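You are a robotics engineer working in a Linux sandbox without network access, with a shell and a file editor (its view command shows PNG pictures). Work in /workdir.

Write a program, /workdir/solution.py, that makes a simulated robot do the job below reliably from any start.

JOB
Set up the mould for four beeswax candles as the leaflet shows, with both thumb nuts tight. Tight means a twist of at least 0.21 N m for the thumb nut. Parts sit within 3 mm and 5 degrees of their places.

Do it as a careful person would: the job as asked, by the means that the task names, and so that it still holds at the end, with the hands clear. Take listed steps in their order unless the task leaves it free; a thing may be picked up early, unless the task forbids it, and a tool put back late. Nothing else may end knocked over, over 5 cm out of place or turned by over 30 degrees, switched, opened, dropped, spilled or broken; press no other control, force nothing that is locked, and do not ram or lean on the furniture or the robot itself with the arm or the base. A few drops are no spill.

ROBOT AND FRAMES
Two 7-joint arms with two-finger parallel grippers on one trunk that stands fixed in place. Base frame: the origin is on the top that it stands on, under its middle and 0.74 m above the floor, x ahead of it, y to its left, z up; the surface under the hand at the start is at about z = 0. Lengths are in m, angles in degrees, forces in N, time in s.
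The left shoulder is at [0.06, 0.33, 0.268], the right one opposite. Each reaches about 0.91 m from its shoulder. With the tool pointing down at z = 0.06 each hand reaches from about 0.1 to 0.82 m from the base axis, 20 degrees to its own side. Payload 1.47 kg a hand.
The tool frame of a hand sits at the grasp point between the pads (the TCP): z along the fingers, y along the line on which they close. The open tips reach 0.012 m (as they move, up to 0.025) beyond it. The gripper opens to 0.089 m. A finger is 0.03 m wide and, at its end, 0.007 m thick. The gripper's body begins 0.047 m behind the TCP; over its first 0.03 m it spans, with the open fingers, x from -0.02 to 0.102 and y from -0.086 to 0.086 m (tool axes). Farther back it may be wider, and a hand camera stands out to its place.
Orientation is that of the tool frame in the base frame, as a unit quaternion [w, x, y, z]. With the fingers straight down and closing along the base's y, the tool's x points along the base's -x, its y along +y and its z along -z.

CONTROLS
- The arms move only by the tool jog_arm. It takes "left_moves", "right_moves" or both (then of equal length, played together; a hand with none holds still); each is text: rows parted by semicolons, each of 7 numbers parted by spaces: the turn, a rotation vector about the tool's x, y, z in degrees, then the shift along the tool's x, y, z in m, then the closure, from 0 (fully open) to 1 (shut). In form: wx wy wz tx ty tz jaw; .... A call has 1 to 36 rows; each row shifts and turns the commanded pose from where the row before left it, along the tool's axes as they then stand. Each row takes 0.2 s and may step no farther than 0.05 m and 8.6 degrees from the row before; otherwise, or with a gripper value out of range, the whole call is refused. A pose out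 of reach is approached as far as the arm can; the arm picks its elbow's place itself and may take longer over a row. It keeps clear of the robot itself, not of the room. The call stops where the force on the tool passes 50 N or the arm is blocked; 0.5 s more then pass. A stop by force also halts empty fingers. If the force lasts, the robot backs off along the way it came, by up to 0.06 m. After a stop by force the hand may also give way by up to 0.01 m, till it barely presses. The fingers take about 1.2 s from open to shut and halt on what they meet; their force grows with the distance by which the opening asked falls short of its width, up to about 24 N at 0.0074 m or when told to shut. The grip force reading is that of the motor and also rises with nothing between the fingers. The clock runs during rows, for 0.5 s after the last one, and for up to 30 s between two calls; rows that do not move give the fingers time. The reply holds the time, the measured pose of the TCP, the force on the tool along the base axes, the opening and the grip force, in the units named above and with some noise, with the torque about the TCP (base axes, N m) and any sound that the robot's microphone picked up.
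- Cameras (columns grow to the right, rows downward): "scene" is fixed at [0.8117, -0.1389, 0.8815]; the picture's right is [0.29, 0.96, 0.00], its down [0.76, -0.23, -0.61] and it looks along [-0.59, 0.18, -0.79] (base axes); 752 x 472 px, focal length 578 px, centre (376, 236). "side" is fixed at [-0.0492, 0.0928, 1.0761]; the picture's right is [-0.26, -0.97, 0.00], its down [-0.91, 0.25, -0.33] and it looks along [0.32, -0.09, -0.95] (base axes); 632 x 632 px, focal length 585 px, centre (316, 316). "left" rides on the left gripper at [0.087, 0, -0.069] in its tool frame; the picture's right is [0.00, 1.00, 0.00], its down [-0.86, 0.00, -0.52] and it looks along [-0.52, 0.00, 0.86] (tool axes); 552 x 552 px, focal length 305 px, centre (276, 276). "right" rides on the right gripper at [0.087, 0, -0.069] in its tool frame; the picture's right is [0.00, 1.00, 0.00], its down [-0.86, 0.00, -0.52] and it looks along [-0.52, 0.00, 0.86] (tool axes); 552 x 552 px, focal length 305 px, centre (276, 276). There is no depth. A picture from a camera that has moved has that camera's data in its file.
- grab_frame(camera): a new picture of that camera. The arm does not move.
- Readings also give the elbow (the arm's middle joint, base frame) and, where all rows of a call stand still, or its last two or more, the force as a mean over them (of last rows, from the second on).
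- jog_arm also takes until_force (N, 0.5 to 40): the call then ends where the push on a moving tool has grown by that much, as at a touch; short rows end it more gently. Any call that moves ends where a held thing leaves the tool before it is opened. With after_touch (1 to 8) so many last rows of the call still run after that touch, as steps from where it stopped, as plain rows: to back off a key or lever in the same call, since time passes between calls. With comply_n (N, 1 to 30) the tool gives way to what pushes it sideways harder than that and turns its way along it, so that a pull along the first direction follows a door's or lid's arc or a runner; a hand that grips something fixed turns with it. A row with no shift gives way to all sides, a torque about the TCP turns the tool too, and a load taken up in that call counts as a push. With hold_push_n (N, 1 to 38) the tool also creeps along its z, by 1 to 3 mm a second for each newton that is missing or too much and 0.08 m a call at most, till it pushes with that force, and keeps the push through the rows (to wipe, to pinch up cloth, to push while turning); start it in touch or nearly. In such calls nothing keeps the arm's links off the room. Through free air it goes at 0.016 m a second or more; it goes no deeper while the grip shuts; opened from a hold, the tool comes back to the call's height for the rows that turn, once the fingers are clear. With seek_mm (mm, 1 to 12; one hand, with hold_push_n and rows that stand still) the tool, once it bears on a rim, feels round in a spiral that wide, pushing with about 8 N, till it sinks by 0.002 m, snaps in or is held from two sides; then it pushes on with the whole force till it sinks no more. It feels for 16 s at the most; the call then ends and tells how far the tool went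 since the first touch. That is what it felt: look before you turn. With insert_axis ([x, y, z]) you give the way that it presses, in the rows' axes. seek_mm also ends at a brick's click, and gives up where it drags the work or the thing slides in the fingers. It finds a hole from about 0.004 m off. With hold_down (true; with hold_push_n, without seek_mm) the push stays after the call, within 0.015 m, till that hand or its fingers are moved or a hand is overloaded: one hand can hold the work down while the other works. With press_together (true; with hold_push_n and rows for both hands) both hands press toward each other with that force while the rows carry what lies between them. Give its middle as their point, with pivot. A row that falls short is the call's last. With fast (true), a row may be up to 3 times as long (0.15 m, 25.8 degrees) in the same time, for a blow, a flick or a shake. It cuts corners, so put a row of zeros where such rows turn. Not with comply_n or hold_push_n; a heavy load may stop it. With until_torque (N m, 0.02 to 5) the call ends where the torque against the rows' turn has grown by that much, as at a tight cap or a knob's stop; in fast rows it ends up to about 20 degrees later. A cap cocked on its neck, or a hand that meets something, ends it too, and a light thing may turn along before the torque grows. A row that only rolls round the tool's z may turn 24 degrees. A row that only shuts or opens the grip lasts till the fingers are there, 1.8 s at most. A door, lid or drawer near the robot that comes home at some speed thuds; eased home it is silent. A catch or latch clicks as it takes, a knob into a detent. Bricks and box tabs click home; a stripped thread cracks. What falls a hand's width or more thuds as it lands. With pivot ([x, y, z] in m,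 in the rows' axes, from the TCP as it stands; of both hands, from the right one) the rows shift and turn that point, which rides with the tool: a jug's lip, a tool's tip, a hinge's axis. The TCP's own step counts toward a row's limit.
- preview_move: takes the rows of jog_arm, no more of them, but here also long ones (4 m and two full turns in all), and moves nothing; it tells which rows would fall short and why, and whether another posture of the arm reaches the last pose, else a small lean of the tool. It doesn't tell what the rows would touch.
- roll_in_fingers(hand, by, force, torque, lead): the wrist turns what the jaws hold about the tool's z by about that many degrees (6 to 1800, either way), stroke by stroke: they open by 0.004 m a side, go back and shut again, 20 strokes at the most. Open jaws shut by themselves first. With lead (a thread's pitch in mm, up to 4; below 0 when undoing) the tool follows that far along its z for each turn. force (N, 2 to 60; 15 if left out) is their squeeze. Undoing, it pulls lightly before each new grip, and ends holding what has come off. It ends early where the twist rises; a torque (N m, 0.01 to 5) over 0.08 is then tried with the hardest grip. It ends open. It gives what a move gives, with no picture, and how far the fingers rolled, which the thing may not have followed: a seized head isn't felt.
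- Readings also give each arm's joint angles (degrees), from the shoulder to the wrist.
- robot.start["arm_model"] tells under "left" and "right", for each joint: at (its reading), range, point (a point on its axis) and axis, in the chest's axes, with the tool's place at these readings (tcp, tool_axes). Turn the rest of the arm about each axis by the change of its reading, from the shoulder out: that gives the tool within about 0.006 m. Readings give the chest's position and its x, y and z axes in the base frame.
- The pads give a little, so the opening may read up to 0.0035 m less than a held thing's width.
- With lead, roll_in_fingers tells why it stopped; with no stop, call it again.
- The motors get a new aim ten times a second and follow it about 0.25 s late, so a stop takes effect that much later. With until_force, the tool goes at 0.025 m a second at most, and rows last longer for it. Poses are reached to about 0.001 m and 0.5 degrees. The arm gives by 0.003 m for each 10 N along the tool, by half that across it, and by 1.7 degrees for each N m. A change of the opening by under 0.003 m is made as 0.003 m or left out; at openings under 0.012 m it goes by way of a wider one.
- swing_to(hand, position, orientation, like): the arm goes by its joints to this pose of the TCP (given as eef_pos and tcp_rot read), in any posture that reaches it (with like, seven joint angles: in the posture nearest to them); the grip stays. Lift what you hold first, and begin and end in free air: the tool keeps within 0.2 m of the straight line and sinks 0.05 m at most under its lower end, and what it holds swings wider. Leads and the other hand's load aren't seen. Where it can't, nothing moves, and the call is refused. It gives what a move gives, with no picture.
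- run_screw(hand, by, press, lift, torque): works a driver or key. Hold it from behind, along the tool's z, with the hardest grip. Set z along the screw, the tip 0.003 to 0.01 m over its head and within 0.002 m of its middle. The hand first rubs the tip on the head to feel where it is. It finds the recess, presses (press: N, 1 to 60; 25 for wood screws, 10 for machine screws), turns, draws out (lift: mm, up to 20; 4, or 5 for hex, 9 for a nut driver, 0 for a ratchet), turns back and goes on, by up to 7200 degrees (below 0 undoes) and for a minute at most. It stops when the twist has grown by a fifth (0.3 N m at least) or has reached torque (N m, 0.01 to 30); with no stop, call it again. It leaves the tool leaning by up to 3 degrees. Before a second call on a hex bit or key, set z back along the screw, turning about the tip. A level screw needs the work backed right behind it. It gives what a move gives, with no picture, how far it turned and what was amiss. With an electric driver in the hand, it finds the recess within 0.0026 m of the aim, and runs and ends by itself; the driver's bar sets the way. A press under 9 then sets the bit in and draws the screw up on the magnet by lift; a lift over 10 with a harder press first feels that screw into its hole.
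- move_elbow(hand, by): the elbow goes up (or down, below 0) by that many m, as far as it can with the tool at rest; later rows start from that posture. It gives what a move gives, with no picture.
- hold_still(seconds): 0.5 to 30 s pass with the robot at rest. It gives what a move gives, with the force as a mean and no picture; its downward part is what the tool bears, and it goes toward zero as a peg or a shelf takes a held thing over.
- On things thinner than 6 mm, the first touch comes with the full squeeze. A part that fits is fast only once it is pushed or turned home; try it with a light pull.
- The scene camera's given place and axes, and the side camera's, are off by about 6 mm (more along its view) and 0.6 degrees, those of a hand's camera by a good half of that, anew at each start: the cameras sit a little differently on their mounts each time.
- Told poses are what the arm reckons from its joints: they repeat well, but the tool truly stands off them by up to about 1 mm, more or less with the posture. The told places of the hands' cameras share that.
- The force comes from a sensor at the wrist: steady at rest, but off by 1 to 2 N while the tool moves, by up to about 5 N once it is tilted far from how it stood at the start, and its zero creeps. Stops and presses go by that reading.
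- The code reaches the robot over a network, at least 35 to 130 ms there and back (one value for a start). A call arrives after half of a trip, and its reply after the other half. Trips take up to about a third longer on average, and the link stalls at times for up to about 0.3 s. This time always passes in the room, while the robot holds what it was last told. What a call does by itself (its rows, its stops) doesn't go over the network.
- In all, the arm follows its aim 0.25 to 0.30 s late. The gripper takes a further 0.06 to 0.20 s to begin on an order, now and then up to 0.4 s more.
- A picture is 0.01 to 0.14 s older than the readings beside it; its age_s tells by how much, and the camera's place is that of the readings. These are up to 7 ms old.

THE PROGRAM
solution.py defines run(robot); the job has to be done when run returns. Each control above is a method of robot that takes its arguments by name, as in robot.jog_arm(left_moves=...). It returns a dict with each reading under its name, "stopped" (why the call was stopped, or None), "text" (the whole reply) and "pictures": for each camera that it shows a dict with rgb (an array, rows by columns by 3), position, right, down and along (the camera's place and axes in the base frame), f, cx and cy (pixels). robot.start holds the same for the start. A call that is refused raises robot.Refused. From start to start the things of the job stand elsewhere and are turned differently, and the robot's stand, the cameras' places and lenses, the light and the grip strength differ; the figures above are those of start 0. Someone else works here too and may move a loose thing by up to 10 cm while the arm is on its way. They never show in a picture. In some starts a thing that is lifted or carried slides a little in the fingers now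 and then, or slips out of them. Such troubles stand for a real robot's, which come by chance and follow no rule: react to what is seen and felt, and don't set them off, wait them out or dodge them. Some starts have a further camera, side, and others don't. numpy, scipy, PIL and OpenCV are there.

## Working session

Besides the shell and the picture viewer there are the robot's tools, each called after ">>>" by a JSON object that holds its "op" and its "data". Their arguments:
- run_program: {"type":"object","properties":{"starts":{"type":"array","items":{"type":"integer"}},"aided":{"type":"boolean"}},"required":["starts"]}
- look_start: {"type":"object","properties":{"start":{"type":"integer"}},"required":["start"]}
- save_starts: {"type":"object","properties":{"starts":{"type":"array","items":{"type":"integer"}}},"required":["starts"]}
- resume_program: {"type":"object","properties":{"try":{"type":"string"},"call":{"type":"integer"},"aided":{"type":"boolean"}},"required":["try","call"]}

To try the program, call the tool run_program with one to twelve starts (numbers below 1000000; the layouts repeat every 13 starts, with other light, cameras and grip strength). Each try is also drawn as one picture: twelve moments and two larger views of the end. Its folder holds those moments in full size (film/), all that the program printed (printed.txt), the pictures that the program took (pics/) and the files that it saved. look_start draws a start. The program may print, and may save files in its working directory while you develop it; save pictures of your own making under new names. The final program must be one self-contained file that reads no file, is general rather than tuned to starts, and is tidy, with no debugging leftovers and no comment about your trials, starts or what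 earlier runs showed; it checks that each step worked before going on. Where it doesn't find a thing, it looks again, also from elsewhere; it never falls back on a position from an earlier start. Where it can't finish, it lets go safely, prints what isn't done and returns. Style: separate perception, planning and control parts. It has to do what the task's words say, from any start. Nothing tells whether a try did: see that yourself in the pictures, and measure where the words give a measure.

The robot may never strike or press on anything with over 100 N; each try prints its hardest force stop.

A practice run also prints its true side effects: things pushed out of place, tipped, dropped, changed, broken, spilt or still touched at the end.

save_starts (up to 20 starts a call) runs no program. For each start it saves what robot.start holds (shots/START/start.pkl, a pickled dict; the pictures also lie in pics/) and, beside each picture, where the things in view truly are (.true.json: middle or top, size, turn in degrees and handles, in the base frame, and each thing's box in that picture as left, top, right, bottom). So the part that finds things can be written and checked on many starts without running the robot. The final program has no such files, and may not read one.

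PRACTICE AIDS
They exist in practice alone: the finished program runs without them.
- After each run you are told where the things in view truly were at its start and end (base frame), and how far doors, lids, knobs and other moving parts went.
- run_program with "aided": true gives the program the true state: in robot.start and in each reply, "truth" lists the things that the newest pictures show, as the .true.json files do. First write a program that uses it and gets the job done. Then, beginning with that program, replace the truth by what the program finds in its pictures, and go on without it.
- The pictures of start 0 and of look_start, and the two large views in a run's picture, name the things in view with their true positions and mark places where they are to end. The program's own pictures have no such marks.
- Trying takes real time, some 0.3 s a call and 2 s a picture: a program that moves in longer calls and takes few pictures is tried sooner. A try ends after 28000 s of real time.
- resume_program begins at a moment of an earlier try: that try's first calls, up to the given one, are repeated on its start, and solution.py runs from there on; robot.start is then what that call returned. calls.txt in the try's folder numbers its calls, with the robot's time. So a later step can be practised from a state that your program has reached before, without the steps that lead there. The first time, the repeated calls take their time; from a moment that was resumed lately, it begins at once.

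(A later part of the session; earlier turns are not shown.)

>>> {"op": "run_program", "data": {"starts": [108,109,110,111,112,113,114,115,116,117]}}

```text
start 108: the program ran to its end; ended at 913 s after 673 calls; force stops 0; side effects: none; picture: runs/065_start108/film.png
truly, at the start (base frame, m): mould foot middle [0.202, 0.024, 0.063], turned -90.0 degrees; mould tube middle [0.207, -0.189, 0.048], turned -86.0 degrees; wick pin middle [0.354, -0.153, 0.065], turned -86.0 degrees; mould tube middle [0.214, -0.288, 0.048], turned -86.0 degrees; wick pin middle [0.358, -0.203, 0.065], turned -86.0 degrees; mould tube middle [0.286, -0.183, 0.048], turned -86.0 degrees; wick pin middle [0.361, -0.252, 0.065], turned -86.0 degrees; mould tube middle [0.294, -0.282, 0.048], turned -86.0 degrees; wick pin middle [0.365, -0.303, 0.065], turned -86.0 degrees; pouring pan middle [0.333, 0.32, 0.025], turned -90.0 degrees; wick bar middle [0.261, 0.32, 0.021], turned -90.0 degrees; thumb nut middle [0.201, 0.37, 0.015], turned -90.0 degrees; thumb nut middle [0.201, 0.27, 0.015], turned -90.0 degrees; mould leaflet middle [0.582, 0.123, 0.133], turned -84.0 degrees; mould tube board middle [0.275, -0.234, 0.027], turned -86.0 degrees; mould pan board middle [0.273, 0.32, 0.008], turned -90.0 degrees
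truly, at the end (base frame, m): mould foot middle [0.202, 0.024, 0.063], turned -91.0 degrees; mould tube middle [0.202, -0.001, 0.056], turned 139.0 degrees; wick pin middle [0.201, -0.048, 0.085], turned -83.0 degrees; mould tube middle [0.201, -0.048, 0.056], turned 168.0 degrees; wick pin middle [0.202, -0.001, 0.085], turned -84.0 degrees; mould tube middle [0.203, 0.096, 0.056], turned 151.0 degrees; wick pin middle [0.202, 0.047, 0.085], turned -83.0 degrees; mould tube middle [0.203, 0.048, 0.056], turned 172.0 degrees; wick pin middle [0.204, 0.095, 0.085], turned -82.0 degrees; pouring pan middle [0.202, 0.025, 0.105], turned -91.0 degrees; wick bar middle [0.202, 0.023, 0.119], turned -91.0 degrees; thumb nut middle [0.201, -0.09, 0.107], turned -161.0 degrees; thumb nut middle [0.204, 0.138, 0.107], turned -67.0 degrees; yellow t-shirt middle [0.287, -0.485, 0.033], its own corners (two of the hem, then the upper outer ends) [[0.29, -0.551, 0.002], [0.292, -0.495, 0.001], [0.385, -0.457, 0.001], [0.209, -0.543, 0.006]], the middle of its top edge [0.293, -0.403, 0.002], 20% lying open; mould pan board middle [0.273, 0.32, 0.008], turned -90.0 degrees; mould tube board middle [0.274, -0.234, 0.027], turned -86.0 degrees
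The mould is set up.

start 109: the program ran to its end; ended at 991 s after 720 calls; force stops 0; side effects: none; picture: runs/065_start109/film.png
truly, at the start (base frame, m): mould foot middle [0.204, 0.029, 0.063], turned -91.0 degrees; mould tube middle [0.208, -0.18, 0.048], turned -90.0 degrees; wick pin middle [0.358, -0.156, 0.065], turned -90.0 degrees; mould tube middle [0.208, -0.28, 0.048], turned -90.0 degrees; wick pin middle [0.358, -0.206, 0.065], turned -90.0 degrees; mould tube middle [0.288, -0.18, 0.048], turned -90.0 degrees; wick pin middle [0.357, -0.255, 0.065], turned -90.0 degrees; mould tube middle [0.288, -0.28, 0.048], turned -90.0 degrees; wick pin middle [0.357, -0.306, 0.065], turned -90.0 degrees; pouring pan middle [0.328, 0.326, 0.025], turned -91.0 degrees; wick bar middle [0.256, 0.327, 0.021], turned -91.0 degrees; thumb nut middle [0.197, 0.377, 0.015], turned -91.0 degrees; thumb nut middle [0.196, 0.277, 0.015], turned -91.0 degrees; mould tube board middle [0.273, -0.23, 0.027], turned -90.0 degrees; mould leaflet middle [0.589, 0.036, 0.133], turned -92.0 degrees; mould pan board middle [0.268, 0.326, 0.008], turned -91.0 degrees
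truly, at the end (base frame, m): mould foot middle [0.204, 0.029, 0.063], turned -91.0 degrees; mould tube middle [0.203, 0.006, 0.056], turned 134.0 degrees; wick pin middle [0.202, -0.043, 0.085], turned -93.0 degrees; mould tube middle [0.202, -0.042, 0.056], turned 162.0 degrees; wick pin middle [0.203, 0.004, 0.085], turned -91.0 degrees; mould tube middle [0.206, 0.1, 0.056], turned 149.0 degrees; wick pin middle [0.204, 0.053, 0.085], turned -92.0 degrees; mould tube middle [0.204, 0.054, 0.056], turned 165.0 degrees; wick pin middle [0.207, 0.101, 0.085], turned -91.0 degrees; pouring pan middle [0.204, 0.029, 0.104], turned -92.0 degrees; wick bar middle [0.204, 0.029, 0.119], turned -92.0 degrees; thumb nut middle [0.201, -0.085, 0.107], turned -146.0 degrees; thumb nut middle [0.207, 0.143, 0.107], turned -83.0 degrees; yellow t-shirt middle [0.287, -0.485, 0.033], its own corners (two of the hem, then the upper outer ends) [[0.29, -0.551, 0.002], [0.292, -0.495, 0.001], [0.385, -0.457, 0.001], [0.209, -0.543, 0.006]], the middle of its top edge [0.293, -0.403, 0.002], 20% lying open; mould pan board middle [0.268, 0.326, 0.008], turned -91.0 degrees; mould tube board middle [0.273, -0.23, 0.027], turned -90.0 degrees
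Setback: the pouring pan slipped out of the fingers.
Setback: the pan did not lie flat on the tubes.
The mould is set up.

start 110: the program ran to its end; ended at 960 s after 688 calls; force stops 0; side effects: none; picture: runs/065_start110/film.png
truly, at the start (base frame, m): mould foot middle [0.208, 0.029, 0.063], turned -98.0 degrees; mould tube middle [0.218, -0.183, 0.048], turned -93.0 degrees; wick pin middle [0.369, -0.167, 0.065], turned -93.0 degrees; mould tube middle [0.212, -0.282, 0.048], turned -93.0 degrees; wick pin middle [0.366, -0.217, 0.065], turned -93.0 degrees; mould tube middle [0.298, -0.187, 0.048], turned -93.0 degrees; wick pin middle [0.363, -0.266, 0.065], turned -93.0 degrees; mould tube middle [0.292, -0.287, 0.048], turned -93.0 degrees; wick pin middle [0.36, -0.317, 0.065], turned -93.0 degrees; pouring pan middle [0.333, 0.32, 0.025], turned -90.0 degrees; wick bar middle [0.261, 0.32, 0.021], turned -90.0 degrees; thumb nut middle [0.201, 0.37, 0.015], turned -90.0 degrees; thumb nut middle [0.201, 0.27, 0.015], turned -90.0 degrees; mould leaflet middle [0.558, 0.004, 0.133], turned -99.0 degrees; mould tube board middle [0.28, -0.236, 0.027], turned -93.0 degrees; mould pan board middle [0.273, 0.32, 0.008], turned -90.0 degrees
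truly, at the end (base frame, m): mould foot middle [0.208, 0.029, 0.063], turned -98.0 degrees; mould tube middle [0.205, 0.004, 0.056], turned 126.0 degrees; wick pin middle [0.2, -0.044, 0.085], turned -104.0 degrees; mould tube middle [0.199, -0.043, 0.056], turned 152.0 degrees; wick pin middle [0.206, 0.003, 0.085], turned -105.0 degrees; mould tube middle [0.219, 0.1, 0.056], turned 138.0 degrees; wick pin middle [0.212, 0.051, 0.085], turned -105.0 degrees; mould tube middle [0.212, 0.052, 0.056], turned 158.0 degrees; wick pin middle [0.219, 0.099, 0.085], turned -103.0 degrees; pouring pan middle [0.209, 0.028, 0.104], turned -98.0 degrees; wick bar middle [0.209, 0.028, 0.119], turned -98.0 degrees; thumb nut middle [0.193, -0.084, 0.107], turned -110.0 degrees; thumb nut middle [0.224, 0.142, 0.107], turned -94.0 degrees; yellow t-shirt middle [0.287, -0.485, 0.033], its own corners (two of the hem, then the upper outer ends) [[0.29, -0.551, 0.002], [0.292, -0.495, 0.001], [0.385, -0.457, 0.001], [0.209, -0.543, 0.006]], the middle of its top edge [0.293, -0.403, 0.002], 20% lying open; mould pan board middle [0.273, 0.32, 0.008], turned -90.0 degrees; mould tube board middle [0.28, -0.237, 0.027], turned -93.0 degrees
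Setback: the thumb nut is no longer where it was.
The mould is set up.

start 111: the program ran to its end; ended at 1194 s after 811 calls; force stops 0; side effects: none; picture: runs/065_start111/film.png
truly, at the start (base frame, m): mould foot middle [0.217, 0.025, 0.063], turned -87.0 degrees; mould tube middle [0.208, -0.18, 0.048], turned -90.0 degrees; wick pin middle [0.358, -0.156, 0.065], turned -90.0 degrees; mould tube middle [0.208, -0.28, 0.048], turned -90.0 degrees; wick pin middle [0.358, -0.206, 0.065], turned -90.0 degrees; mould tube middle [0.288, -0.18, 0.048], turned -90.0 degrees; wick pin middle [0.357, -0.255, 0.065], turned -90.0 degrees; mould tube middle [0.288, -0.28, 0.048], turned -90.0 degrees; wick pin middle [0.357, -0.306, 0.065], turned -90.0 degrees; pouring pan middle [0.336, 0.333, 0.025], turned -86.0 degrees; wick bar middle [0.264, 0.329, 0.021], turned -86.0 degrees; thumb nut middle [0.201, 0.375, 0.015], turned -86.0 degrees; thumb nut middle [0.207, 0.275, 0.015], turned -86.0 degrees; mould leaflet middle [0.577, -0.032, 0.133], turned -83.0 degrees; mould tube board middle [0.273, -0.23, 0.027], turned -90.0 degrees; mould pan board middle [0.276, 0.33, 0.008], turned -86.0 degrees
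truly, at the end (base frame, m): mould foot middle [0.216, 0.026, 0.063], turned -86.0 degrees; mould tube middle [0.217, 0.002, 0.056], turned 138.0 degrees; wick pin middle [0.22, -0.047, 0.085], turned -88.0 degrees; mould tube middle [0.221, -0.046, 0.056], turned 168.0 degrees; wick pin middle [0.217, 0.002, 0.085], turned -88.0 degrees; mould tube middle [0.211, 0.098, 0.056], turned 150.0 degrees; wick pin middle [0.213, 0.049, 0.085], turned -86.0 degrees; mould tube middle [0.215, 0.05, 0.056], turned 128.0 degrees; wick pin middle [0.211, 0.097, 0.085], turned -86.0 degrees; pouring pan middle [0.216, 0.027, 0.104], turned -86.0 degrees; wick bar middle [0.215, 0.025, 0.119], turned -86.0 degrees; thumb nut middle [0.223, -0.088, 0.107], turned -110.0 degrees; thumb nut middle [0.209, 0.14, 0.107], turned -68.0 degrees; yellow t-shirt middle [0.287, -0.485, 0.033], its own corners (two of the hem, then the upper outer ends) [[0.29, -0.551, 0.002], [0.292, -0.495, 0.001], [0.385, -0.457, 0.001], [0.209, -0.543, 0.006]], the middle of its top edge [0.293, -0.403, 0.002], 20% lying open; mould pan board middle [0.276, 0.33, 0.008], turned -86.0 degrees; mould tube board middle [0.273, -0.23, 0.027], turned -90.0 degrees
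Setback: the tube slipped out of the fingers.
Setback: the tube slipped out of the fingers.
Setback: the tube slipped out of the fingers.
Setback: the thumb nut is no longer where it was.
The mould is set up.

start 112: the program ran to its end; ended at 954 s after 732 calls; force stops 0; side effects: none; picture: runs/065_start112/film.png
truly, at the start (base frame, m): mould foot middle [0.217, 0.024, 0.063], turned -89.0 degrees; mould tube middle [0.208, -0.18, 0.048], turned -90.0 degrees; wick pin middle [0.358, -0.156, 0.065], turned -90.0 degrees; mould tube middle [0.208, -0.28, 0.048], turned -90.0 degrees; wick pin middle [0.358, -0.206, 0.065], turned -90.0 degrees; mould tube middle [0.288, -0.18, 0.048], turned -90.0 degrees; wick pin middle [0.357, -0.255, 0.065], turned -90.0 degrees; mould tube middle [0.288, -0.28, 0.048], turned -90.0 degrees; wick pin middle [0.357, -0.306, 0.065], turned -90.0 degrees; pouring pan middle [0.34, 0.318, 0.025], turned -89.0 degrees; wick bar middle [0.268, 0.317, 0.021], turned -89.0 degrees; thumb nut middle [0.208, 0.367, 0.015], turned -89.0 degrees; thumb nut middle [0.209, 0.267, 0.015], turned -89.0 degrees; mould leaflet middle [0.582, -0.058, 0.133], turned -82.0 degrees; mould tube board middle [0.273, -0.23, 0.027], turned -90.0 degrees; mould pan board middle [0.28, 0.318, 0.008], turned -89.0 degrees
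truly, at the end (base frame, m): mould foot middle [0.217, 0.025, 0.063], turned -90.0 degrees; mould tube middle [0.217, 0.001, 0.056], turned 134.0 degrees; wick pin middle [0.216, -0.049, 0.085], turned -91.0 degrees; mould tube middle [0.218, -0.047, 0.056], turned 161.0 degrees; wick pin middle [0.216, 0.0, 0.085], turned -90.0 degrees; mould tube middle [0.217, 0.097, 0.056], turned 147.0 degrees; wick pin middle [0.216, 0.048, 0.085], turned -89.0 degrees; mould tube middle [0.217, 0.049, 0.056], turned 167.0 degrees; wick pin middle [0.216, 0.095, 0.085], turned -75.0 degrees; pouring pan middle [0.217, 0.025, 0.104], turned -90.0 degrees; wick bar middle [0.216, 0.024, 0.119], turned -90.0 degrees; thumb nut middle [0.218, -0.089, 0.107], turned -144.0 degrees; thumb nut middle [0.216, 0.139, 0.107], turned -89.0 degrees; yellow t-shirt middle [0.287, -0.485, 0.033], its own corners (two of the hem, then the upper outer ends) [[0.29, -0.551, 0.002], [0.292, -0.495, 0.001], [0.385, -0.457, 0.001], [0.209, -0.543, 0.006]], the middle of its top edge [0.293, -0.403, 0.002], 20% lying open; mould pan board middle [0.28, 0.318, 0.008], turned -89.0 degrees; mould tube board middle [0.274, -0.23, 0.027], turned -90.0 degrees
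Setback: the thumb nut slipped out of the fingers.
The mould is set up.

start 113: the program ran to its end; ended at 910 s after 699 calls; force stops 0; side effects: none; picture: runs/065_start113/film.png
truly, at the start (base frame, m): mould foot middle [0.23, 0.023, 0.063], turned -81.0 degrees; mould tube middle [0.208, -0.18, 0.048], turned -90.0 degrees; wick pin middle [0.358, -0.156, 0.065], turned -90.0 degrees; mould tube middle [0.208, -0.28, 0.048], turned -90.0 degrees; wick pin middle [0.358, -0.206, 0.065], turned -90.0 degrees; mould tube middle [0.288, -0.18, 0.048], turned -90.0 degrees; wick pin middle [0.357, -0.255, 0.065], turned -90.0 degrees; mould tube middle [0.288, -0.28, 0.048], turned -90.0 degrees; wick pin middle [0.357, -0.306, 0.065], turned -90.0 degrees; pouring pan middle [0.339, 0.333, 0.025], turned -84.0 degrees; wick bar middle [0.267, 0.325, 0.021], turned -84.0 degrees; thumb nut middle [0.202, 0.369, 0.015], turned -84.0 degrees; thumb nut middle [0.212, 0.27, 0.015], turned -84.0 degrees; mould leaflet middle [0.59, 0.029, 0.133], turned -87.0 degrees; mould pan board middle [0.279, 0.327, 0.008], turned -84.0 degrees; mould tube board middle [0.273, -0.23, 0.027], turned -90.0 degrees
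truly, at the end (base frame, m): mould foot middle [0.23, 0.024, 0.063], turned -81.0 degrees; mould tube middle [0.235, 0.0, 0.056], turned 144.0 degrees; wick pin middle [0.242, -0.048, 0.085], turned -81.0 degrees; mould tube middle [0.242, -0.047, 0.056], turned 170.0 degrees; wick pin middle [0.235, -0.001, 0.085], turned -81.0 degrees; mould tube middle [0.219, 0.095, 0.056], turned 156.0 degrees; wick pin middle [0.227, 0.046, 0.085], turned -81.0 degrees; mould tube middle [0.227, 0.048, 0.056], turned 175.0 degrees; wick pin middle [0.219, 0.093, 0.085], turned -81.0 degrees; pouring pan middle [0.231, 0.025, 0.104], turned -81.0 degrees; wick bar middle [0.23, 0.023, 0.119], turned -81.0 degrees; thumb nut middle [0.249, -0.089, 0.107], turned -145.0 degrees; thumb nut middle [0.212, 0.136, 0.107], turned -63.0 degrees; yellow t-shirt middle [0.287, -0.485, 0.033], its own corners (two of the hem, then the upper outer ends) [[0.29, -0.551, 0.002], [0.292, -0.495, 0.001], [0.385, -0.457, 0.001], [0.209, -0.543, 0.006]], the middle of its top edge [0.293, -0.403, 0.002], 20% lying open; mould pan board middle [0.279, 0.327, 0.008], turned -84.0 degrees; mould tube board middle [0.273, -0.231, 0.027], turned -90.0 degrees
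Setback: the pan did not lie flat on the tubes.
The mould is set up.

start 114: the program ran to its end; ended at 1190 s after 819 calls; force stops 0; side effects: none; picture: runs/065_start114/film.png
truly, at the start (base frame, m): mould foot middle [0.229, 0.02, 0.063], turned -92.0 degrees; mould tube middle [0.208, -0.18, 0.048], turned -90.0 degrees; wick pin middle [0.358, -0.156, 0.065], turned -90.0 degrees; mould tube middle [0.208, -0.28, 0.048], turned -90.0 degrees; wick pin middle [0.358, -0.206, 0.065], turned -90.0 degrees; mould tube middle [0.288, -0.18, 0.048], turned -90.0 degrees; wick pin middle [0.357, -0.255, 0.065], turned -90.0 degrees; mould tube middle [0.288, -0.28, 0.048], turned -90.0 degrees; wick pin middle [0.357, -0.306, 0.065], turned -90.0 degrees; pouring pan middle [0.342, 0.337, 0.025], turned -86.0 degrees; wick bar middle [0.27, 0.332, 0.021], turned -86.0 degrees; thumb nut middle [0.206, 0.377, 0.015], turned -86.0 degrees; thumb nut middle [0.214, 0.277, 0.015], turned -86.0 degrees; mould tube board middle [0.273, -0.23, 0.027], turned -90.0 degrees; mould pan board middle [0.282, 0.333, 0.008], turned -86.0 degrees; mould leaflet middle [0.601, 0.128, 0.133], turned -89.0 degrees
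truly, at the end (base frame, m): mould foot middle [0.229, 0.021, 0.063], turned -92.0 degrees; mould tube middle [0.228, -0.003, 0.056], turned 134.0 degrees; wick pin middle [0.225, -0.051, 0.085], turned -92.0 degrees; mould tube middle [0.227, -0.051, 0.056], turned 162.0 degrees; wick pin middle [0.227, -0.002, 0.085], turned -91.0 degrees; mould tube middle [0.231, 0.092, 0.056], turned 144.0 degrees; wick pin middle [0.229, 0.046, 0.085], turned -89.0 degrees; mould tube middle [0.229, 0.045, 0.056], turned 165.0 degrees; wick pin middle [0.231, 0.094, 0.085], turned -91.0 degrees; pouring pan middle [0.23, 0.021, 0.104], turned -92.0 degrees; wick bar middle [0.228, 0.021, 0.119], turned -92.0 degrees; thumb nut middle [0.225, -0.093, 0.107], turned 70.0 degrees; thumb nut middle [0.232, 0.135, 0.107], turned -77.0 degrees; yellow t-shirt middle [0.287, -0.485, 0.033], its own corners (two of the hem, then the upper outer ends) [[0.29, -0.551, 0.002], [0.292, -0.495, 0.001], [0.385, -0.457, 0.001], [0.209, -0.543, 0.006]], the middle of its top edge [0.293, -0.403, 0.002], 20% lying open; mould pan board middle [0.284, 0.328, 0.008], turned -85.0 degrees; mould tube board middle [0.272, -0.23, 0.027], turned -90.0 degrees
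Setback: the thumb nut slipped out of the fingers.
Setback: the fingers missed the thumb nut.
The mould is set up.

start 115: the program ran to its end; ended at 867 s after 674 calls; force stops 0; side effects: none; picture: runs/065_start115/film.png
truly, at the start (base frame, m): mould foot middle [0.218, 0.033, 0.063], turned -90.0 degrees; mould tube middle [0.211, -0.187, 0.048], turned -86.0 degrees; wick pin middle [0.358, -0.152, 0.065], turned -86.0 degrees; mould tube middle [0.218, -0.287, 0.048], turned -86.0 degrees; wick pin middle [0.362, -0.201, 0.065], turned -86.0 degrees; mould tube middle [0.29, -0.181, 0.048], turned -86.0 degrees; wick pin middle [0.365, -0.251, 0.065], turned -86.0 degrees; mould tube middle [0.298, -0.281, 0.048], turned -86.0 degrees; wick pin middle [0.37, -0.301, 0.065], turned -86.0 degrees; pouring pan middle [0.333, 0.32, 0.025], turned -90.0 degrees; wick bar middle [0.261, 0.32, 0.021], turned -90.0 degrees; thumb nut middle [0.201, 0.37, 0.015], turned -90.0 degrees; thumb nut middle [0.201, 0.27, 0.015], turned -90.0 degrees; mould leaflet middle [0.591, 0.008, 0.133], turned -90.0 degrees; mould pan board middle [0.273, 0.32, 0.008], turned -90.0 degrees; mould tube board middle [0.279, -0.232, 0.027], turned -86.0 degrees
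truly, at the end (base frame, m): mould foot middle [0.218, 0.033, 0.063], turned -90.0 degrees; mould tube middle [0.218, 0.009, 0.056], turned 141.0 degrees; wick pin middle [0.217, -0.039, 0.085], turned -83.0 degrees; mould tube middle [0.218, -0.039, 0.056], turned 168.0 degrees; wick pin middle [0.217, 0.01, 0.085], turned -81.0 degrees; mould tube middle [0.218, 0.106, 0.056], turned 151.0 degrees; wick pin middle [0.217, 0.057, 0.085], turned -79.0 degrees; mould tube middle [0.218, 0.058, 0.056], turned 173.0 degrees; wick pin middle [0.217, 0.105, 0.085], turned -82.0 degrees; pouring pan middle [0.218, 0.034, 0.105], turned -90.0 degrees; wick bar middle [0.217, 0.033, 0.119], turned -90.0 degrees; thumb nut middle [0.218, -0.081, 0.107], turned -151.0 degrees; thumb nut middle [0.218, 0.147, 0.107], turned -69.0 degrees; yellow t-shirt middle [0.287, -0.485, 0.033], its own corners (two of the hem, then the upper outer ends) [[0.29, -0.551, 0.002], [0.292, -0.495, 0.001], [0.385, -0.457, 0.001], [0.209, -0.543, 0.006]], the middle of its top edge [0.293, -0.403, 0.002], 20% lying open; mould pan board middle [0.273, 0.32, 0.008], turned -90.0 degrees; mould tube board middle [0.279, -0.232, 0.027], turned -86.0 degrees
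The mould is set up.

start 116: the program ran to its end; ended at 1194 s after 934 calls; force stops 0; side effects: none; picture: runs/065_start116/film.png
truly, at the start (base frame, m): mould foot middle [0.215, 0.019, 0.063], turned -86.0 degrees; mould tube middle [0.208, -0.18, 0.048], turned -90.0 degrees; wick pin middle [0.358, -0.156, 0.065], turned -90.0 degrees; mould tube middle [0.208, -0.28, 0.048], turned -90.0 degrees; wick pin middle [0.358, -0.206, 0.065], turned -90.0 degrees; mould tube middle [0.288, -0.18, 0.048], turned -90.0 degrees; wick pin middle [0.357, -0.255, 0.065], turned -90.0 degrees; mould tube middle [0.288, -0.28, 0.048], turned -90.0 degrees; wick pin middle [0.357, -0.306, 0.065], turned -90.0 degrees; pouring pan middle [0.341, 0.332, 0.025], turned -85.0 degrees; wick bar middle [0.27, 0.325, 0.021], turned -85.0 degrees; thumb nut middle [0.205, 0.37, 0.015], turned -85.0 degrees; thumb nut middle [0.214, 0.27, 0.015], turned -85.0 degrees; mould leaflet middle [0.576, 0.018, 0.133], turned -82.0 degrees; mould tube board middle [0.273, -0.23, 0.027], turned -90.0 degrees; mould pan board middle [0.282, 0.326, 0.008], turned -85.0 degrees
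truly, at the end (base frame, m): mould foot middle [0.214, 0.02, 0.063], turned -85.0 degrees; mould tube middle [0.215, -0.004, 0.056], turned 139.0 degrees; wick pin middle [0.218, -0.054, 0.085], turned -86.0 degrees; mould tube middle [0.219, -0.052, 0.056], turned 166.0 degrees; wick pin middle [0.214, -0.006, 0.085], turned -85.0 degrees; mould tube middle [0.208, 0.091, 0.056], turned 151.0 degrees; wick pin middle [0.211, 0.042, 0.085], turned -85.0 degrees; mould tube middle [0.212, 0.044, 0.056], turned 172.0 degrees; wick pin middle [0.207, 0.09, 0.085], turned -86.0 degrees; pouring pan middle [0.213, 0.02, 0.104], turned -85.0 degrees; wick bar middle [0.213, 0.019, 0.119], turned -85.0 degrees; thumb nut middle [0.223, -0.094, 0.107], turned -126.0 degrees; thumb nut middle [0.205, 0.133, 0.107], turned -81.0 degrees; yellow t-shirt middle [0.287, -0.485, 0.033], its own corners (two of the hem, then the upper outer ends) [[0.29, -0.551, 0.002], [0.292, -0.495, 0.001], [0.385, -0.457, 0.001], [0.209, -0.543, 0.006]], the middle of its top edge [0.293, -0.403, 0.002], 20% lying open; mould pan board middle [0.282, 0.326, 0.008], turned -85.0 degrees; mould tube board middle [0.273, -0.231, 0.027], turned -90.0 degrees
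Setback: the wick bar is no longer where it was.
Setback: the wick bar did not go in.
Setback: the wick bar did not go in.
Setback: the wick bar did not go in.
Setback: the wick bar did not go in.
Setback: the wick bar did not go in.
The mould is set up.

start 117: the program ran to its end; ended at 1126 s after 767 calls; force stops 0; side effects: none; picture: runs/065_start117/film.png
truly, at the start (base frame, m): mould foot middle [0.219, 0.024, 0.063], turned -92.0 degrees; mould tube middle [0.214, -0.189, 0.048], turned -94.0 degrees; wick pin middle [0.365, -0.177, 0.065], turned -94.0 degrees; mould tube middle [0.207, -0.289, 0.048], turned -94.0 degrees; wick pin middle [0.362, -0.226, 0.065], turned -94.0 degrees; mould tube middle [0.294, -0.195, 0.048], turned -94.0 degrees; wick pin middle [0.357, -0.276, 0.065], turned -94.0 degrees; mould tube middle [0.287, -0.295, 0.048], turned -94.0 degrees; wick pin middle [0.354, -0.326, 0.065], turned -94.0 degrees; pouring pan middle [0.343, 0.335, 0.025], turned -82.0 degrees; wick bar middle [0.272, 0.324, 0.021], turned -82.0 degrees; thumb nut middle [0.205, 0.365, 0.015], turned -82.0 degrees; thumb nut middle [0.22, 0.266, 0.015], turned -82.0 degrees; mould pan board middle [0.284, 0.326, 0.008], turned -82.0 degrees; mould leaflet middle [0.579, 0.02, 0.133], turned -83.0 degrees; mould tube board middle [0.275, -0.244, 0.027], turned -94.0 degrees
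truly, at the end (base frame, m): mould foot middle [0.219, 0.024, 0.063], turned -92.0 degrees; mould tube middle [0.218, 0.0, 0.056], turned 133.0 degrees; wick pin middle [0.215, -0.047, 0.085], turned -101.0 degrees; mould tube middle [0.217, -0.047, 0.056], turned 159.0 degrees; wick pin middle [0.217, 0.001, 0.085], turned -109.0 degrees; mould tube middle [0.221, 0.097, 0.056], turned 141.0 degrees; wick pin middle [0.218, 0.049, 0.085], turned -101.0 degrees; mould tube middle [0.219, 0.048, 0.056], turned 0.0 degrees; wick pin middle [0.22, 0.098, 0.085], turned -106.0 degrees; pouring pan middle [0.22, 0.025, 0.104], turned -92.0 degrees; wick bar middle [0.218, 0.025, 0.119], turned -92.0 degrees; thumb nut middle [0.215, -0.09, 0.107], turned -140.0 degrees; thumb nut middle [0.223, 0.138, 0.107], turned -74.0 degrees; yellow t-shirt middle [0.287, -0.485, 0.032], its own corners (two of the hem, then the upper outer ends) [[0.29, -0.551, 0.002], [0.292, -0.495, 0.001], [0.385, -0.457, 0.001], [0.209, -0.543, 0.006]], the middle of its top edge [0.295, -0.404, 0.003], 20% lying open; mould pan board middle [0.284, 0.326, 0.008], turned -82.0 degrees; mould tube board middle [0.274, -0.245, 0.027], turned -94.0 degrees
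Setback: the tube slipped out of the fingers.
The mould is set up.
```

View /workdir/runs/065_start116/film.png

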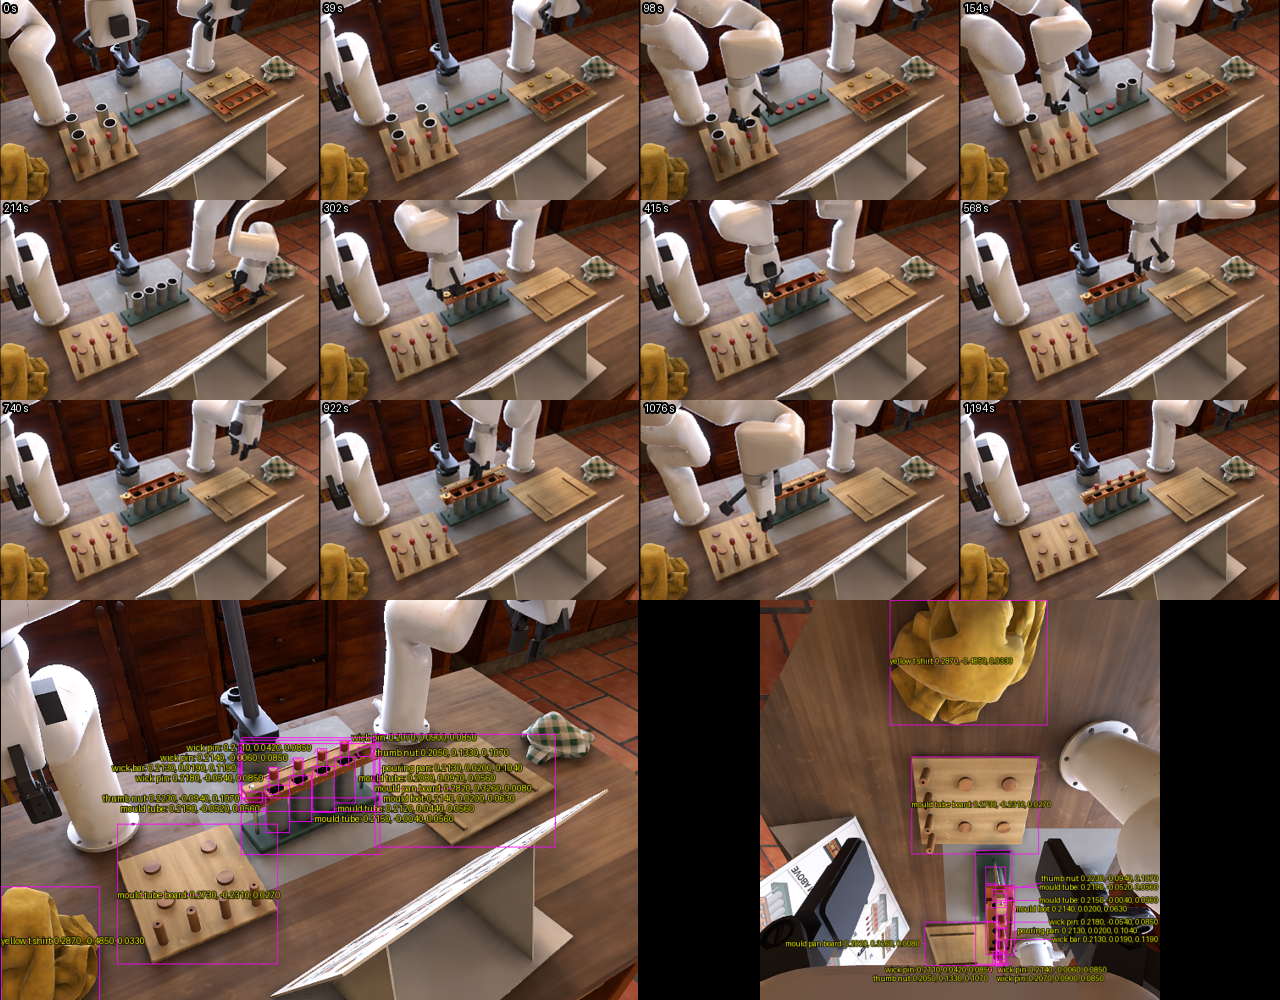

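```bash
cd /workdir && ls runs/065_start116 && ls runs/065_start116/pics | wc -l && sed -n 1,420p src/60_job.py
```

```text
calls.txt
film
film.png
pics
printed.txt
solution.py
306


# ======================================================================================
# Control: looking round and keeping track of the work
# ======================================================================================
# Hand yaw, height, and offsets along the tool's x and y, of the views that calibrate a camera.
FOOT_VIEWS = ((-90, 0.22, 0, 0), (-20, 0.26, 0, 0.04), (50, 0.19, 0.02, -0.02), (-135, 0.19, -0.03, 0),
              (180, 0.2, 0.04, 0.03))
LOOKOUTS = ((0.35, 0.01), (0.3, 0.25), (0.3, -0.25), (0.19, 0.01), (0.46, 0.4), (0.46, -0.4))
PART_COUNTS = {TUBE: 4, PAN: 1, NUT: 2, BAR: 1, PIN: 4}


class Bench:
    """The two arms, and what they know of the foot, the parts built onto it, the loose parts and the fixtures."""

    def __init__(self, robot):
        self.arms = {side: Arm(robot, side) for side in MIRROR}
        self.foot, self.built, self.loose, self.fixtures = None, [], [], []
        self.last_seen = np.array([0.3, 0, 0])
        self.chance = np.random.default_rng(0)

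    def other(self, arm):
        return self.arms['left' if arm.side == 'right' else 'right']

    def park(self, arm):
        arm.travel(hand_down((0.3, 0.38 * arm.mirror, 0.3), -90 * arm.mirror))

    def make_way_for(self, arm):
        other = self.other(arm)
        if other.aim[1, 3] * other.mirror < 0.27:
            self.park(other)

    def mould(self, filled=None):
        """The foot with the parts in these places, or with all that is built on it."""
        places = self.built if filled is None else filled
        return assembly([(FOOT, 0, 0), (PLUGS, 0, 0)] + [(place.part, place.x, place.z) for place in places])

    def obstacles(self, but=None):
        loose = [(thing.part, thing.pose) for thing in self.loose if thing is not but]
        return loose + self.fixtures + [(self.mould(), self.foot), (STUD_PAIR, self.foot)]

    def views_from(self, arm, poses):
        """Pictures from these poses of the empty hand; one that is out of reach is left out."""
        self.make_way_for(arm)
        arm.rise()
        if arm.jaw:
            arm.open_to(FULL_OPENING)
        views = []
        for pose in poses:
            try:
                arm.travel(pose)
                views.append(arm.look())
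            except OutOfReach as reason:
                trace('NO VIEW', pose, reason)  #DEV
                if not views and pose is poses[-1]:
                    raise
        return views

    def views_over(self, arm, spot, height, yaws):
        return self.views_from(arm, [hand_down((*spot[:2], height), yaw * arm.mirror) for yaw in yaws])

    def views_round(self, spot, height):
        """Pictures from three sides, taken as near to the spot as the nearer hand swings freely."""
        arm = self.arms['left' if spot[1] >= 0 else 'right']
        over = arm.kinematics.swing_point(shift(np.clip(spot[0], 0.19, 0.4), np.clip(spot[1], -0.45, 0.45), height))
        outward = arm.kinematics.bearing(over) + 180
        return self.views_from(arm, [hand_down(over[:3, 3], outward + yaw) for yaw in (-90, 0, 90)])

    def take_stock(self):
        """Calibrates both hands' cameras, and finds the foot, the racked parts and the leaflet."""
        views, things = [], []
        for side in ('left', 'right'):
            arm = self.arms[side]
            self.park(self.other(arm))
            views += self._sight_foot(arm)
            rack = (0.29, 0.28 * arm.mirror)
            views += self.views_over(arm, rack, 0.3, (180, -90))
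            things += find_things(RACKED, views[-2:], rack, (0.2, 0.24))
        self.loose = []
        for thing in sorted(things, key=lambda thing: -thing.certainty):
            if thing.certainty >= 1 and self.missing(thing.part) and self._is_news(thing):
                self.loose.append(thing)
        self.fixtures = [(HOLDERS[thing.part], thing.pose) for thing in self.loose if thing.part in HOLDERS]
        leaflet = find_leaflet(views)
        if leaflet is not None:
            self.fixtures.append((LEAFLET_STAND, leaflet))
        trace('stock', leaflet, *[f'{t.part.name[-4:]}{(t.pose[:2, 3] / MM).round().astype(int)}{t.certainty:.1f}' for t in self.loose])  #DEV

    def _sight_foot(self, arm):
        """Finds the bare foot and calibrates the hand's camera on its plugs; returns the views."""
        for x, y, yaw in ((0.24, 0, -90), (0.26, 0, 180), (0.33, 0.05, -135), (0.3, -0.03, -90)):
            foot = find_bare_foot(self.views_over(arm, (x, y * arm.mirror), 0.26, [yaw]), (0.27, 0), (0.2, 0.22))
            if foot is None:
                continue
            views = self.views_from(arm, [
                hand_down((*foot[:2, 3], height), yaw * arm.mirror) @ shift(ahead, aside * arm.mirror)
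                for yaw, height, ahead, aside in FOOT_VIEWS])
            foot = calibrate(arm.camera, foot, views)
            trace('foot', arm.side, foot, [round(agreement(PLUGS, foot, [view]), 2) for view in views])  #DEV
            if min(agreement(PLUGS, foot, [view]) for view in views) > 0.6:
                self.foot = foot
                return views
            arm.camera.mount = CAMERA_MOUNT
        raise Setback('the mould foot was not found')

    def sight_mould(self, views, doubtful=()):
        """Finds where the mould stands now. Any one of the doubtful places may be other than it is thought to be."""
        variants = [self.built] + [set(self.built) ^ {place} for place in doubtful]
        foot = find_mould([self.mould(filled) for filled in variants], self.foot, views)
        if foot is None:
            raise Setback('the mould is not where it was')
        self.foot = foot

    def review(self, arm, places):
        """Looks where the mould stands now, and which of these places are filled."""
        views = self.views_over(arm, carried(self.foot, 0.03 * Y), 0.24, (180, -90))
        self.sight_mould(views, places)
        filled = [place for place in places if is_seated(place, self.foot, views)]
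        self.built = [place for place in self.built if place not in places] + filled

    def look_for(self, part, everywhere):
        """Looks for parts of this kind that are not accounted for, first round where one was seen last."""
        last, examined = self.last_seen[:2], []
        if self.missing(part) and self.last_seen[2] < 0.05:
            self._look_closer(part, self.last_seen)
        spots = [np.clip(last, (0.24, -0.4), (0.4, 0.4))]
        for spot in spots + everywhere * sorted(LOOKOUTS, key=lambda spot: np.linalg.norm(spot - last)):
            if self.missing(part):
                self._search(part, spot + self.chance.uniform(-0.015, 0.015, 2), examined)

    def missing(self, part):
        """How many parts of this kind are not accounted for."""
        return max(0, PART_COUNTS[part] - sum(known.part is part for known in self.built + self.loose))

    def _known(self, part):
        return ([thing.pose for thing in self.loose if thing.part is part]
                + [place.pose(self.foot) for place in self.built if place.part is part])

    def _is_news(self, thing):
        """Whether the thing is neither a known part nor inside anything else."""
        core = np.vstack([thing.middle, carried(thing.pose, thing.part.patches) if thing.part is TUBE else thing.middle])
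        return (all(np.linalg.norm(carried(pose, thing.part.middle) - thing.middle) > 0.015 for pose in self._known(thing.part))
                and nearest(core, self.obstacles()) > 0.002 and thing.middle[2] > 0.001)

    def _unknown(self, part, views, spot, span):
        """Whatever looks like such a part within a span of the spot, leaving out the known ones."""
        for pose in self._known(part):
            views = [view.without(part, pose) for view in views]
        return find_things(ASTRAY[part], views, spot, (span, span))

    def _check_neighbours(self, thing, views):
        """Finds anew the known parts beside the thing that it may have pushed aside."""
        for other in list(self.loose):
            held_fast = other.rest.racked and other.part in HOLDERS
            if (not held_fast and nearest(thing.middle[None], [(other.part, other.pose)]) < 0.05
                    and Thing(other.rest, other.pose, views, 0.003).certainty < 0.8):
                self.loose.remove(other)
                found = self._unknown(other.part, views, other.middle, 0.1)
                self.loose += [seen for seen in found[:1] if seen.certainty >= 1]
                trace('PUSHED', describe(other), *[describe(seen) for seen in found[:1]])  #DEV

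    def _strays(self, part, spot, height, span):
        """All that may be an unknown part of this kind within a span of the spot, as seen from that height."""
        views = self.views_round(spot, height)
        things = [thing for thing in self._unknown(part, views, spot, span) if thing.certainty > 0.65]
        for thing in things[:2]:
            self._check_neighbours(thing, views)
        trace('search' if span > 0.1 else 'closer', part.name, spot, *[describe(thing) + '?' * (not self._is_news(thing)) for thing in things[:2]])  #DEV
        return [thing for thing in things if self._is_news(thing)]

    def _search(self, part, spot, examined):
        """Looks round the spot, then closer at whatever may be such a part and has not been examined yet."""
        for guess in self._strays(part, spot, 0.27, 0.2)[:self.missing(part) + 1]:
            fresh = all(np.linalg.norm(guess.middle - middle) > 0.01 for middle in examined)
            if self.missing(part) and fresh and self._is_news(guess):
                examined.append(guess.middle)
                self._look_closer(part, guess.middle)

    def _look_closer(self, part, middle):
        """Looks at a spot from close by, and takes note of the part if it proves to be there."""
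        things = self._strays(part, middle, max(0.19, middle[2] + 0.12), 0.065)
        self.loose += [thing for thing in things[:1] if thing.certainty >= 1]


# ======================================================================================
# Control: taking parts and seating them
# ======================================================================================
ENTRY_FORCE = {TUBE: 5, PAN: 2, NUT: 3, BAR: 2, PIN: 3}
SEAT_FORCE = 4
# How far over its guide a part is looked at. A pin's point has to show well apart from its hole.
LOOKING_GAP = {TUBE: 0.011, PAN: 0.011, NUT: 0.011, BAR: 0.011, PIN: 0.03}
# Where a part is offered till it goes in: mm along and across the foot from its place, and degrees of yaw.
OFFERS = ((0, 0, 0), (0, 0, 0), (0, 1, 0), (0, -1, 0), (1, 0, 0), (-1, 0, 0), (0, 0, 0.4), (0, 0, -0.4))


class Fitter:
    """Takes loose parts and puts them onto the mould."""

    def __init__(self, bench):
        self.bench, self.failed_grasps, self.last_push = bench, [], np.zeros(3)

    def holder(self):
        return next((arm for arm in self.bench.arms.values() if arm.grasp), None)

    def install(self, place):
        """Fills the place. A part that is not upright is first set the right way up."""
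        lead = self.bench.last_seen
        for _ in range(12):
            arm = self.holder()
            if arm is None:
                grasp = self._choose(place.part)
                (self._topple if grasp.attitude == ON_EDGE else self._take)(self.bench.arms[grasp.side], grasp)
            elif not arm.grasp.can_seat:
                self.set_down(arm)
            else:
                self._seat(arm, place)
                self.bench.last_seen = lead
                return
        raise Setback(f'the {place.part.name} could not be turned upright')

    def _choose(self, part):
        """A grasp on a loose part of this kind: strays first, then the racked ones from the outside in."""
        bench = self.bench
        arms = {side: arm.kinematics for side, arm in bench.arms.items()}

        def order(thing):
            return thing.rest.racked, -min(arm.radius(thing.pose) for arm in arms.values())

        for attempt in range(5):
            bench.look_for(part, everywhere=attempt > 1)
            for thing in sorted((thing for thing in bench.loose if thing.part is part), key=order):
                grasp = plan_grasp(thing, arms, bench.obstacles(but=thing), self.failed_grasps)
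                trace('plan', describe(thing), grasp and (grasp.side, grasp.grip.width, grasp.grip.tips, grasp.grip.along, round(grasp.yaw), grasp.lean, grasp.offset, grasp.rights))  #DEV
                if grasp:
                    return grasp
            self.failed_grasps, bench.loose = [], [thing for thing in bench.loose if thing.part is not part]
        raise Unfinished(f'no {part.name} was found where the fingers can take it')

    def _reach_for(self, arm, grasp):
        """Brings the open fingers round the part; returns the grasp on the part as it is seen from there."""
        bench, thing = self.bench, grasp.thing
        bench.make_way_for(arm)
        self.failed_grasps.append(grasp.hand)
        arm.rise()
        arm.open_to(grasp.grip.opening)
        arm.travel(raised(grasp.hand, 0.04))
        bench.loose = [other for other in bench.loose if np.linalg.norm(other.middle - thing.middle) > 0.001]
        bench.last_seen = thing.middle
        views = [arm.look()]
        grasp = self._sight(grasp, views)
        arm.move(raised(grasp.hand, 0.03))
        if arm.feel(grasp.hand, 5, 0.005):
            short = arm.aim[2, 3] - grasp.hand[2, 3]
            arm.move(raised(arm.aim, 0.001))
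            if short > 0.005:
                if short < BOARD_TOP + 0.001 and not thing.rest.racked:
                    self._push(arm, grasp)
                raise Setback(f'the fingers met something beside the {thing.part.name}')
        return self._sight(grasp, views + [arm.look()])

    def _push(self, arm, grasp):
        """Pushes the part between the open fingers aside, which frees it from a board's edge or tips it over."""
        self.last_push = plan_push(grasp, self.bench.obstacles(), self.last_push)
        arm.feel(shift(*self.last_push) @ arm.aim, 7, 0.003)
        trace('pushed', self.last_push, arm.pose)  #DEV
        arm.rise()

    def _topple(self, arm, grasp):
        """Tips the bar from its edge onto its face."""
        grasp = self._reach_for(arm, grasp)
        arm.move(raised(grasp.hand, 0.001))
        self._push(arm, grasp)

    def _take(self, arm, grasp):
        """Picks a part up."""
        grasp = self._reach_for(arm, grasp)
        hand, thing = arm.pose, grasp.thing
        arm.shut()
        trace('took', thing.part.name, arm.side, arm.pose, round(arm.opening / MM, 1), arm._reading('grip_force'))  #DEV
        if not -min(0.004, 0.8 * grasp.grip.width) < arm.opening - grasp.grip.width < 0.004:
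            raise Setback(f'the fingers missed the {thing.part.name}')
        arm.grasp, arm.held = grasp, inverse(hand) @ thing.pose
        if grasp.can_seat:
            arm.held = between_pads(thing.part, arm.held, grasp.pads)
        if not thing.rest.racked:
            way = plan_way_out(arm.aim, carried(thing.pose, thing.part.skin()), self.bench.obstacles())
            trace('way out', way[1][:3, 3] - arm.aim[:3, 3])  #DEV
            arm.move(*way, step=0.01)
        arm.rise()
        self.failed_grasps = []

    @staticmethod
    def _sight(grasp, views):
        """The grasp on the part as the hand's own camera shows it."""
        rest = grasp.thing.rest
        seen = Thing(rest, grasp.thing.pose, views, 0.006, 5)
        trace('see', inverse(grasp.thing.pose) @ seen.pose, round(seen.edges, 2), round(seen.hue, 2), round(agreement(rest.looks, seen.pose, views[-1:]), 2))  #DEV
        if agreement(rest.looks, seen.pose, views[-1:]) < 0.8 * rest.edges:
            raise Setback(f'the {rest.part.name} is no longer where it was')
        return grasp.on(seen)

    def set_down(self, arm):
        """Rests the held part on the free table and lets go of it."""
        bench, grasp = self.bench, arm.grasp
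        hand = plan_setting_down(grasp, arm.held, bench.foot, bench.obstacles())
        bench.make_way_for(arm)
        arm.travel(raised(hand, 0.035))
        touched = arm.feel(raised(hand, -0.012), 3, 0.005)
        trace('set down', touched, inverse(hand) @ arm.pose, arm.pose)  #DEV
        arm.move(raised(arm.aim, 0.0005))
        arm.open_to(min(grasp.grip.width + 0.014, FULL_OPENING))
        arm.rise()
        bench.last_seen = carried(hand @ arm.held, grasp.part.middle)

    def _check_hold(self, arm, view):
        grasp = arm.grasp
        held, score = find_in_hand(grasp.part, arm.held, grasp.pads, view)
        trace('hold', inverse(arm.held) @ held, round(score, 2))  #DEV
        if score < 0.55:
            self.set_down(arm)
            raise Setback(f'the {grasp.part.name} has shifted too far in the fingers')
        arm.held = held

    def _seating_hand(self, arm, place, offer=OFFERS[0]):
        yaw = heading(self.bench.foot)
        if arm.grasp.attitude == LYING:
            yaw += 150
        else:
            yaw += -90 if place.part is NUT else 0 if arm.side == 'left' else 180
        seat = place.pose(self.bench.foot) @ shift(*np.array(offer[:2]) * MM) @ turn(Z, offer[2])
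        return plan_seating(place.part, arm.held, seat, yaw)

    def _hover(self, arm, place):
        """Checks the hold and the mould from over the free table, then brings the part over its place."""
        bench = self.bench
        bench.make_way_for(arm)
        aside = bench.foot[:3, 1] * (0.06 if place.part is NUT else 0.11)
        over = raised(arm.above_all(self._seating_hand(arm, place)), 0.005)
        arm.travel(arm.kinematics.swing_point(shift(*aside) @ over))
        view = arm.look()
        self._check_hold(arm, view)
        bench.sight_mould([view.without(place.part, view.hand @ arm.held)])
        arm.travel(raised(self._seating_hand(arm, place), place.entry - place.z + LOOKING_GAP[place.part]))

    def _check_part(self, arm, place):
        """Checks the hold, and what guides the part too where that leaves enough of it in sight."""
        bench, view = self.bench, arm.look()
        self._check_hold(arm, view.without(PIN_HOLE, place.pose(bench.foot)) if place.part is PIN else view)
        if place.part is not TUBE:
            guide = assembly([(BAR, 0, NUT_TOP)]) if place.part is PIN else bench.mould()
            foot, score = fit_level(guide, bench.foot, [view.without(place.part, view.hand @ arm.held)], 0.002)
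            trace('mould', inverse(bench.foot) @ foot, round(score, 2))  #DEV
            bench.foot = foot if score > 0.6 else bench.foot

    def _line_up(self, arm, place, offer):
        """Brings the part square over its place, just short of what guides it; returns the hand's pose for the seat."""
        drop = place.entry - place.z
        for _ in range(3):
            self._check_part(arm, place)
            hand = self._seating_hand(arm, place, offer)
            if level_distance(hand, arm.aim) < 0.002 and np.linalg.norm(rotation_from(hand, arm.aim)) < 1:
                break
            arm.move(raised(hand, drop + LOOKING_GAP[place.part]), step=0.01, settle=True)
        arm.move(raised(hand, drop + 0.007), step=0.01)
        arm.allow_for_lag()
        arm.move(raised(hand, drop + 0.003))
        trace('lined up', inverse(hand @ arm.held) @ arm.pose @ arm.held)  #DEV
        return hand

    def _enter(self, arm, place, offer):
        """Offers the part to what guides it; returns the hand's pose for the seat if it went in."""
        hand, drop = self._line_up(arm, place, offer), place.entry - place.z
        blocked = arm.feel(raised(hand, drop - 0.006), ENTRY_FORCE[place.part], 0.002)
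        trace('entry', blocked, inverse(hand @ arm.held) @ arm.pose @ arm.held @ shift(z=-drop))  #DEV
        if blocked and place.part is NUT:
            arm.seek_hole(6, 0.003)
            hand = at_height(arm.aim, hand[2, 3])
        if arm.aim[2, 3] < hand[2, 3] + drop - 0.004:
            return hand
        if place.part is PIN:
            arm.held = held_at_height(arm.pose, arm.held, arm.camera, place.entry)
        return None

    def _lower(self, arm, place, hand):
        """Lowers the part that has entered; returns whether it came down to its seat, or near enough to slide home."""
        for _ in range(3):
            touched = arm.feel(raised(hand, -0.003), SEAT_FORCE, 0.005)
            short = (arm.pose @ arm.held)[2, 3] - place.z
            trace('down', touched, round(short / MM, 1), arm._reading('contact_force'))  #DEV
            if short < (0.008 if place.part in (NUT, PIN) else 0.002):
                return True
        return place.part is PIN and short < 0.018

    def _seat(self, arm, place):
        """Brings the held part to its place, lets go of it there and looks whether it sits."""
        self._hover(arm, place)
        for offer in OFFERS:
            hand = self._enter(arm, place, offer)
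            if hand is not None and self._lower(arm, place, hand):
                break
            arm.move(raised(arm.aim, place.entry + LOOKING_GAP[place.part] - (arm.aim @ arm.held)[2, 3]), step=0.02, settle=True)
        else:
            raise Setback(f'the {place.part.name} did not go in')
        arm.open_to(arm.grasp.grip.width + (0.008 if place.part is NUT else 0.014))
        arm.move(raised(arm.aim, 0.06), settle=True)
        if not is_seated(place, self.bench.foot, [arm.look()]):
            raise Setback(f'the {place.part.name} is not seen at its place', arm.aim[:3, 3])
        self.bench.built.append(place)


# ======================================================================================
# Control: screwing the thumb nuts down
# ======================================================================================
# The job's measure of tight is 0.21 N m. The pads ride over a nut's corners not far above it.
WANTED_TWIST, LEAST_TWIST = 0.27, 0.225
NUT_WIDTH, NUT_OPENING = 0.027, 0.034
# A nut bears on the pan outside the tubes, so it would lever the far end up before the other nut holds that down.
FIRST_NUT_GAP = 0.0007
```

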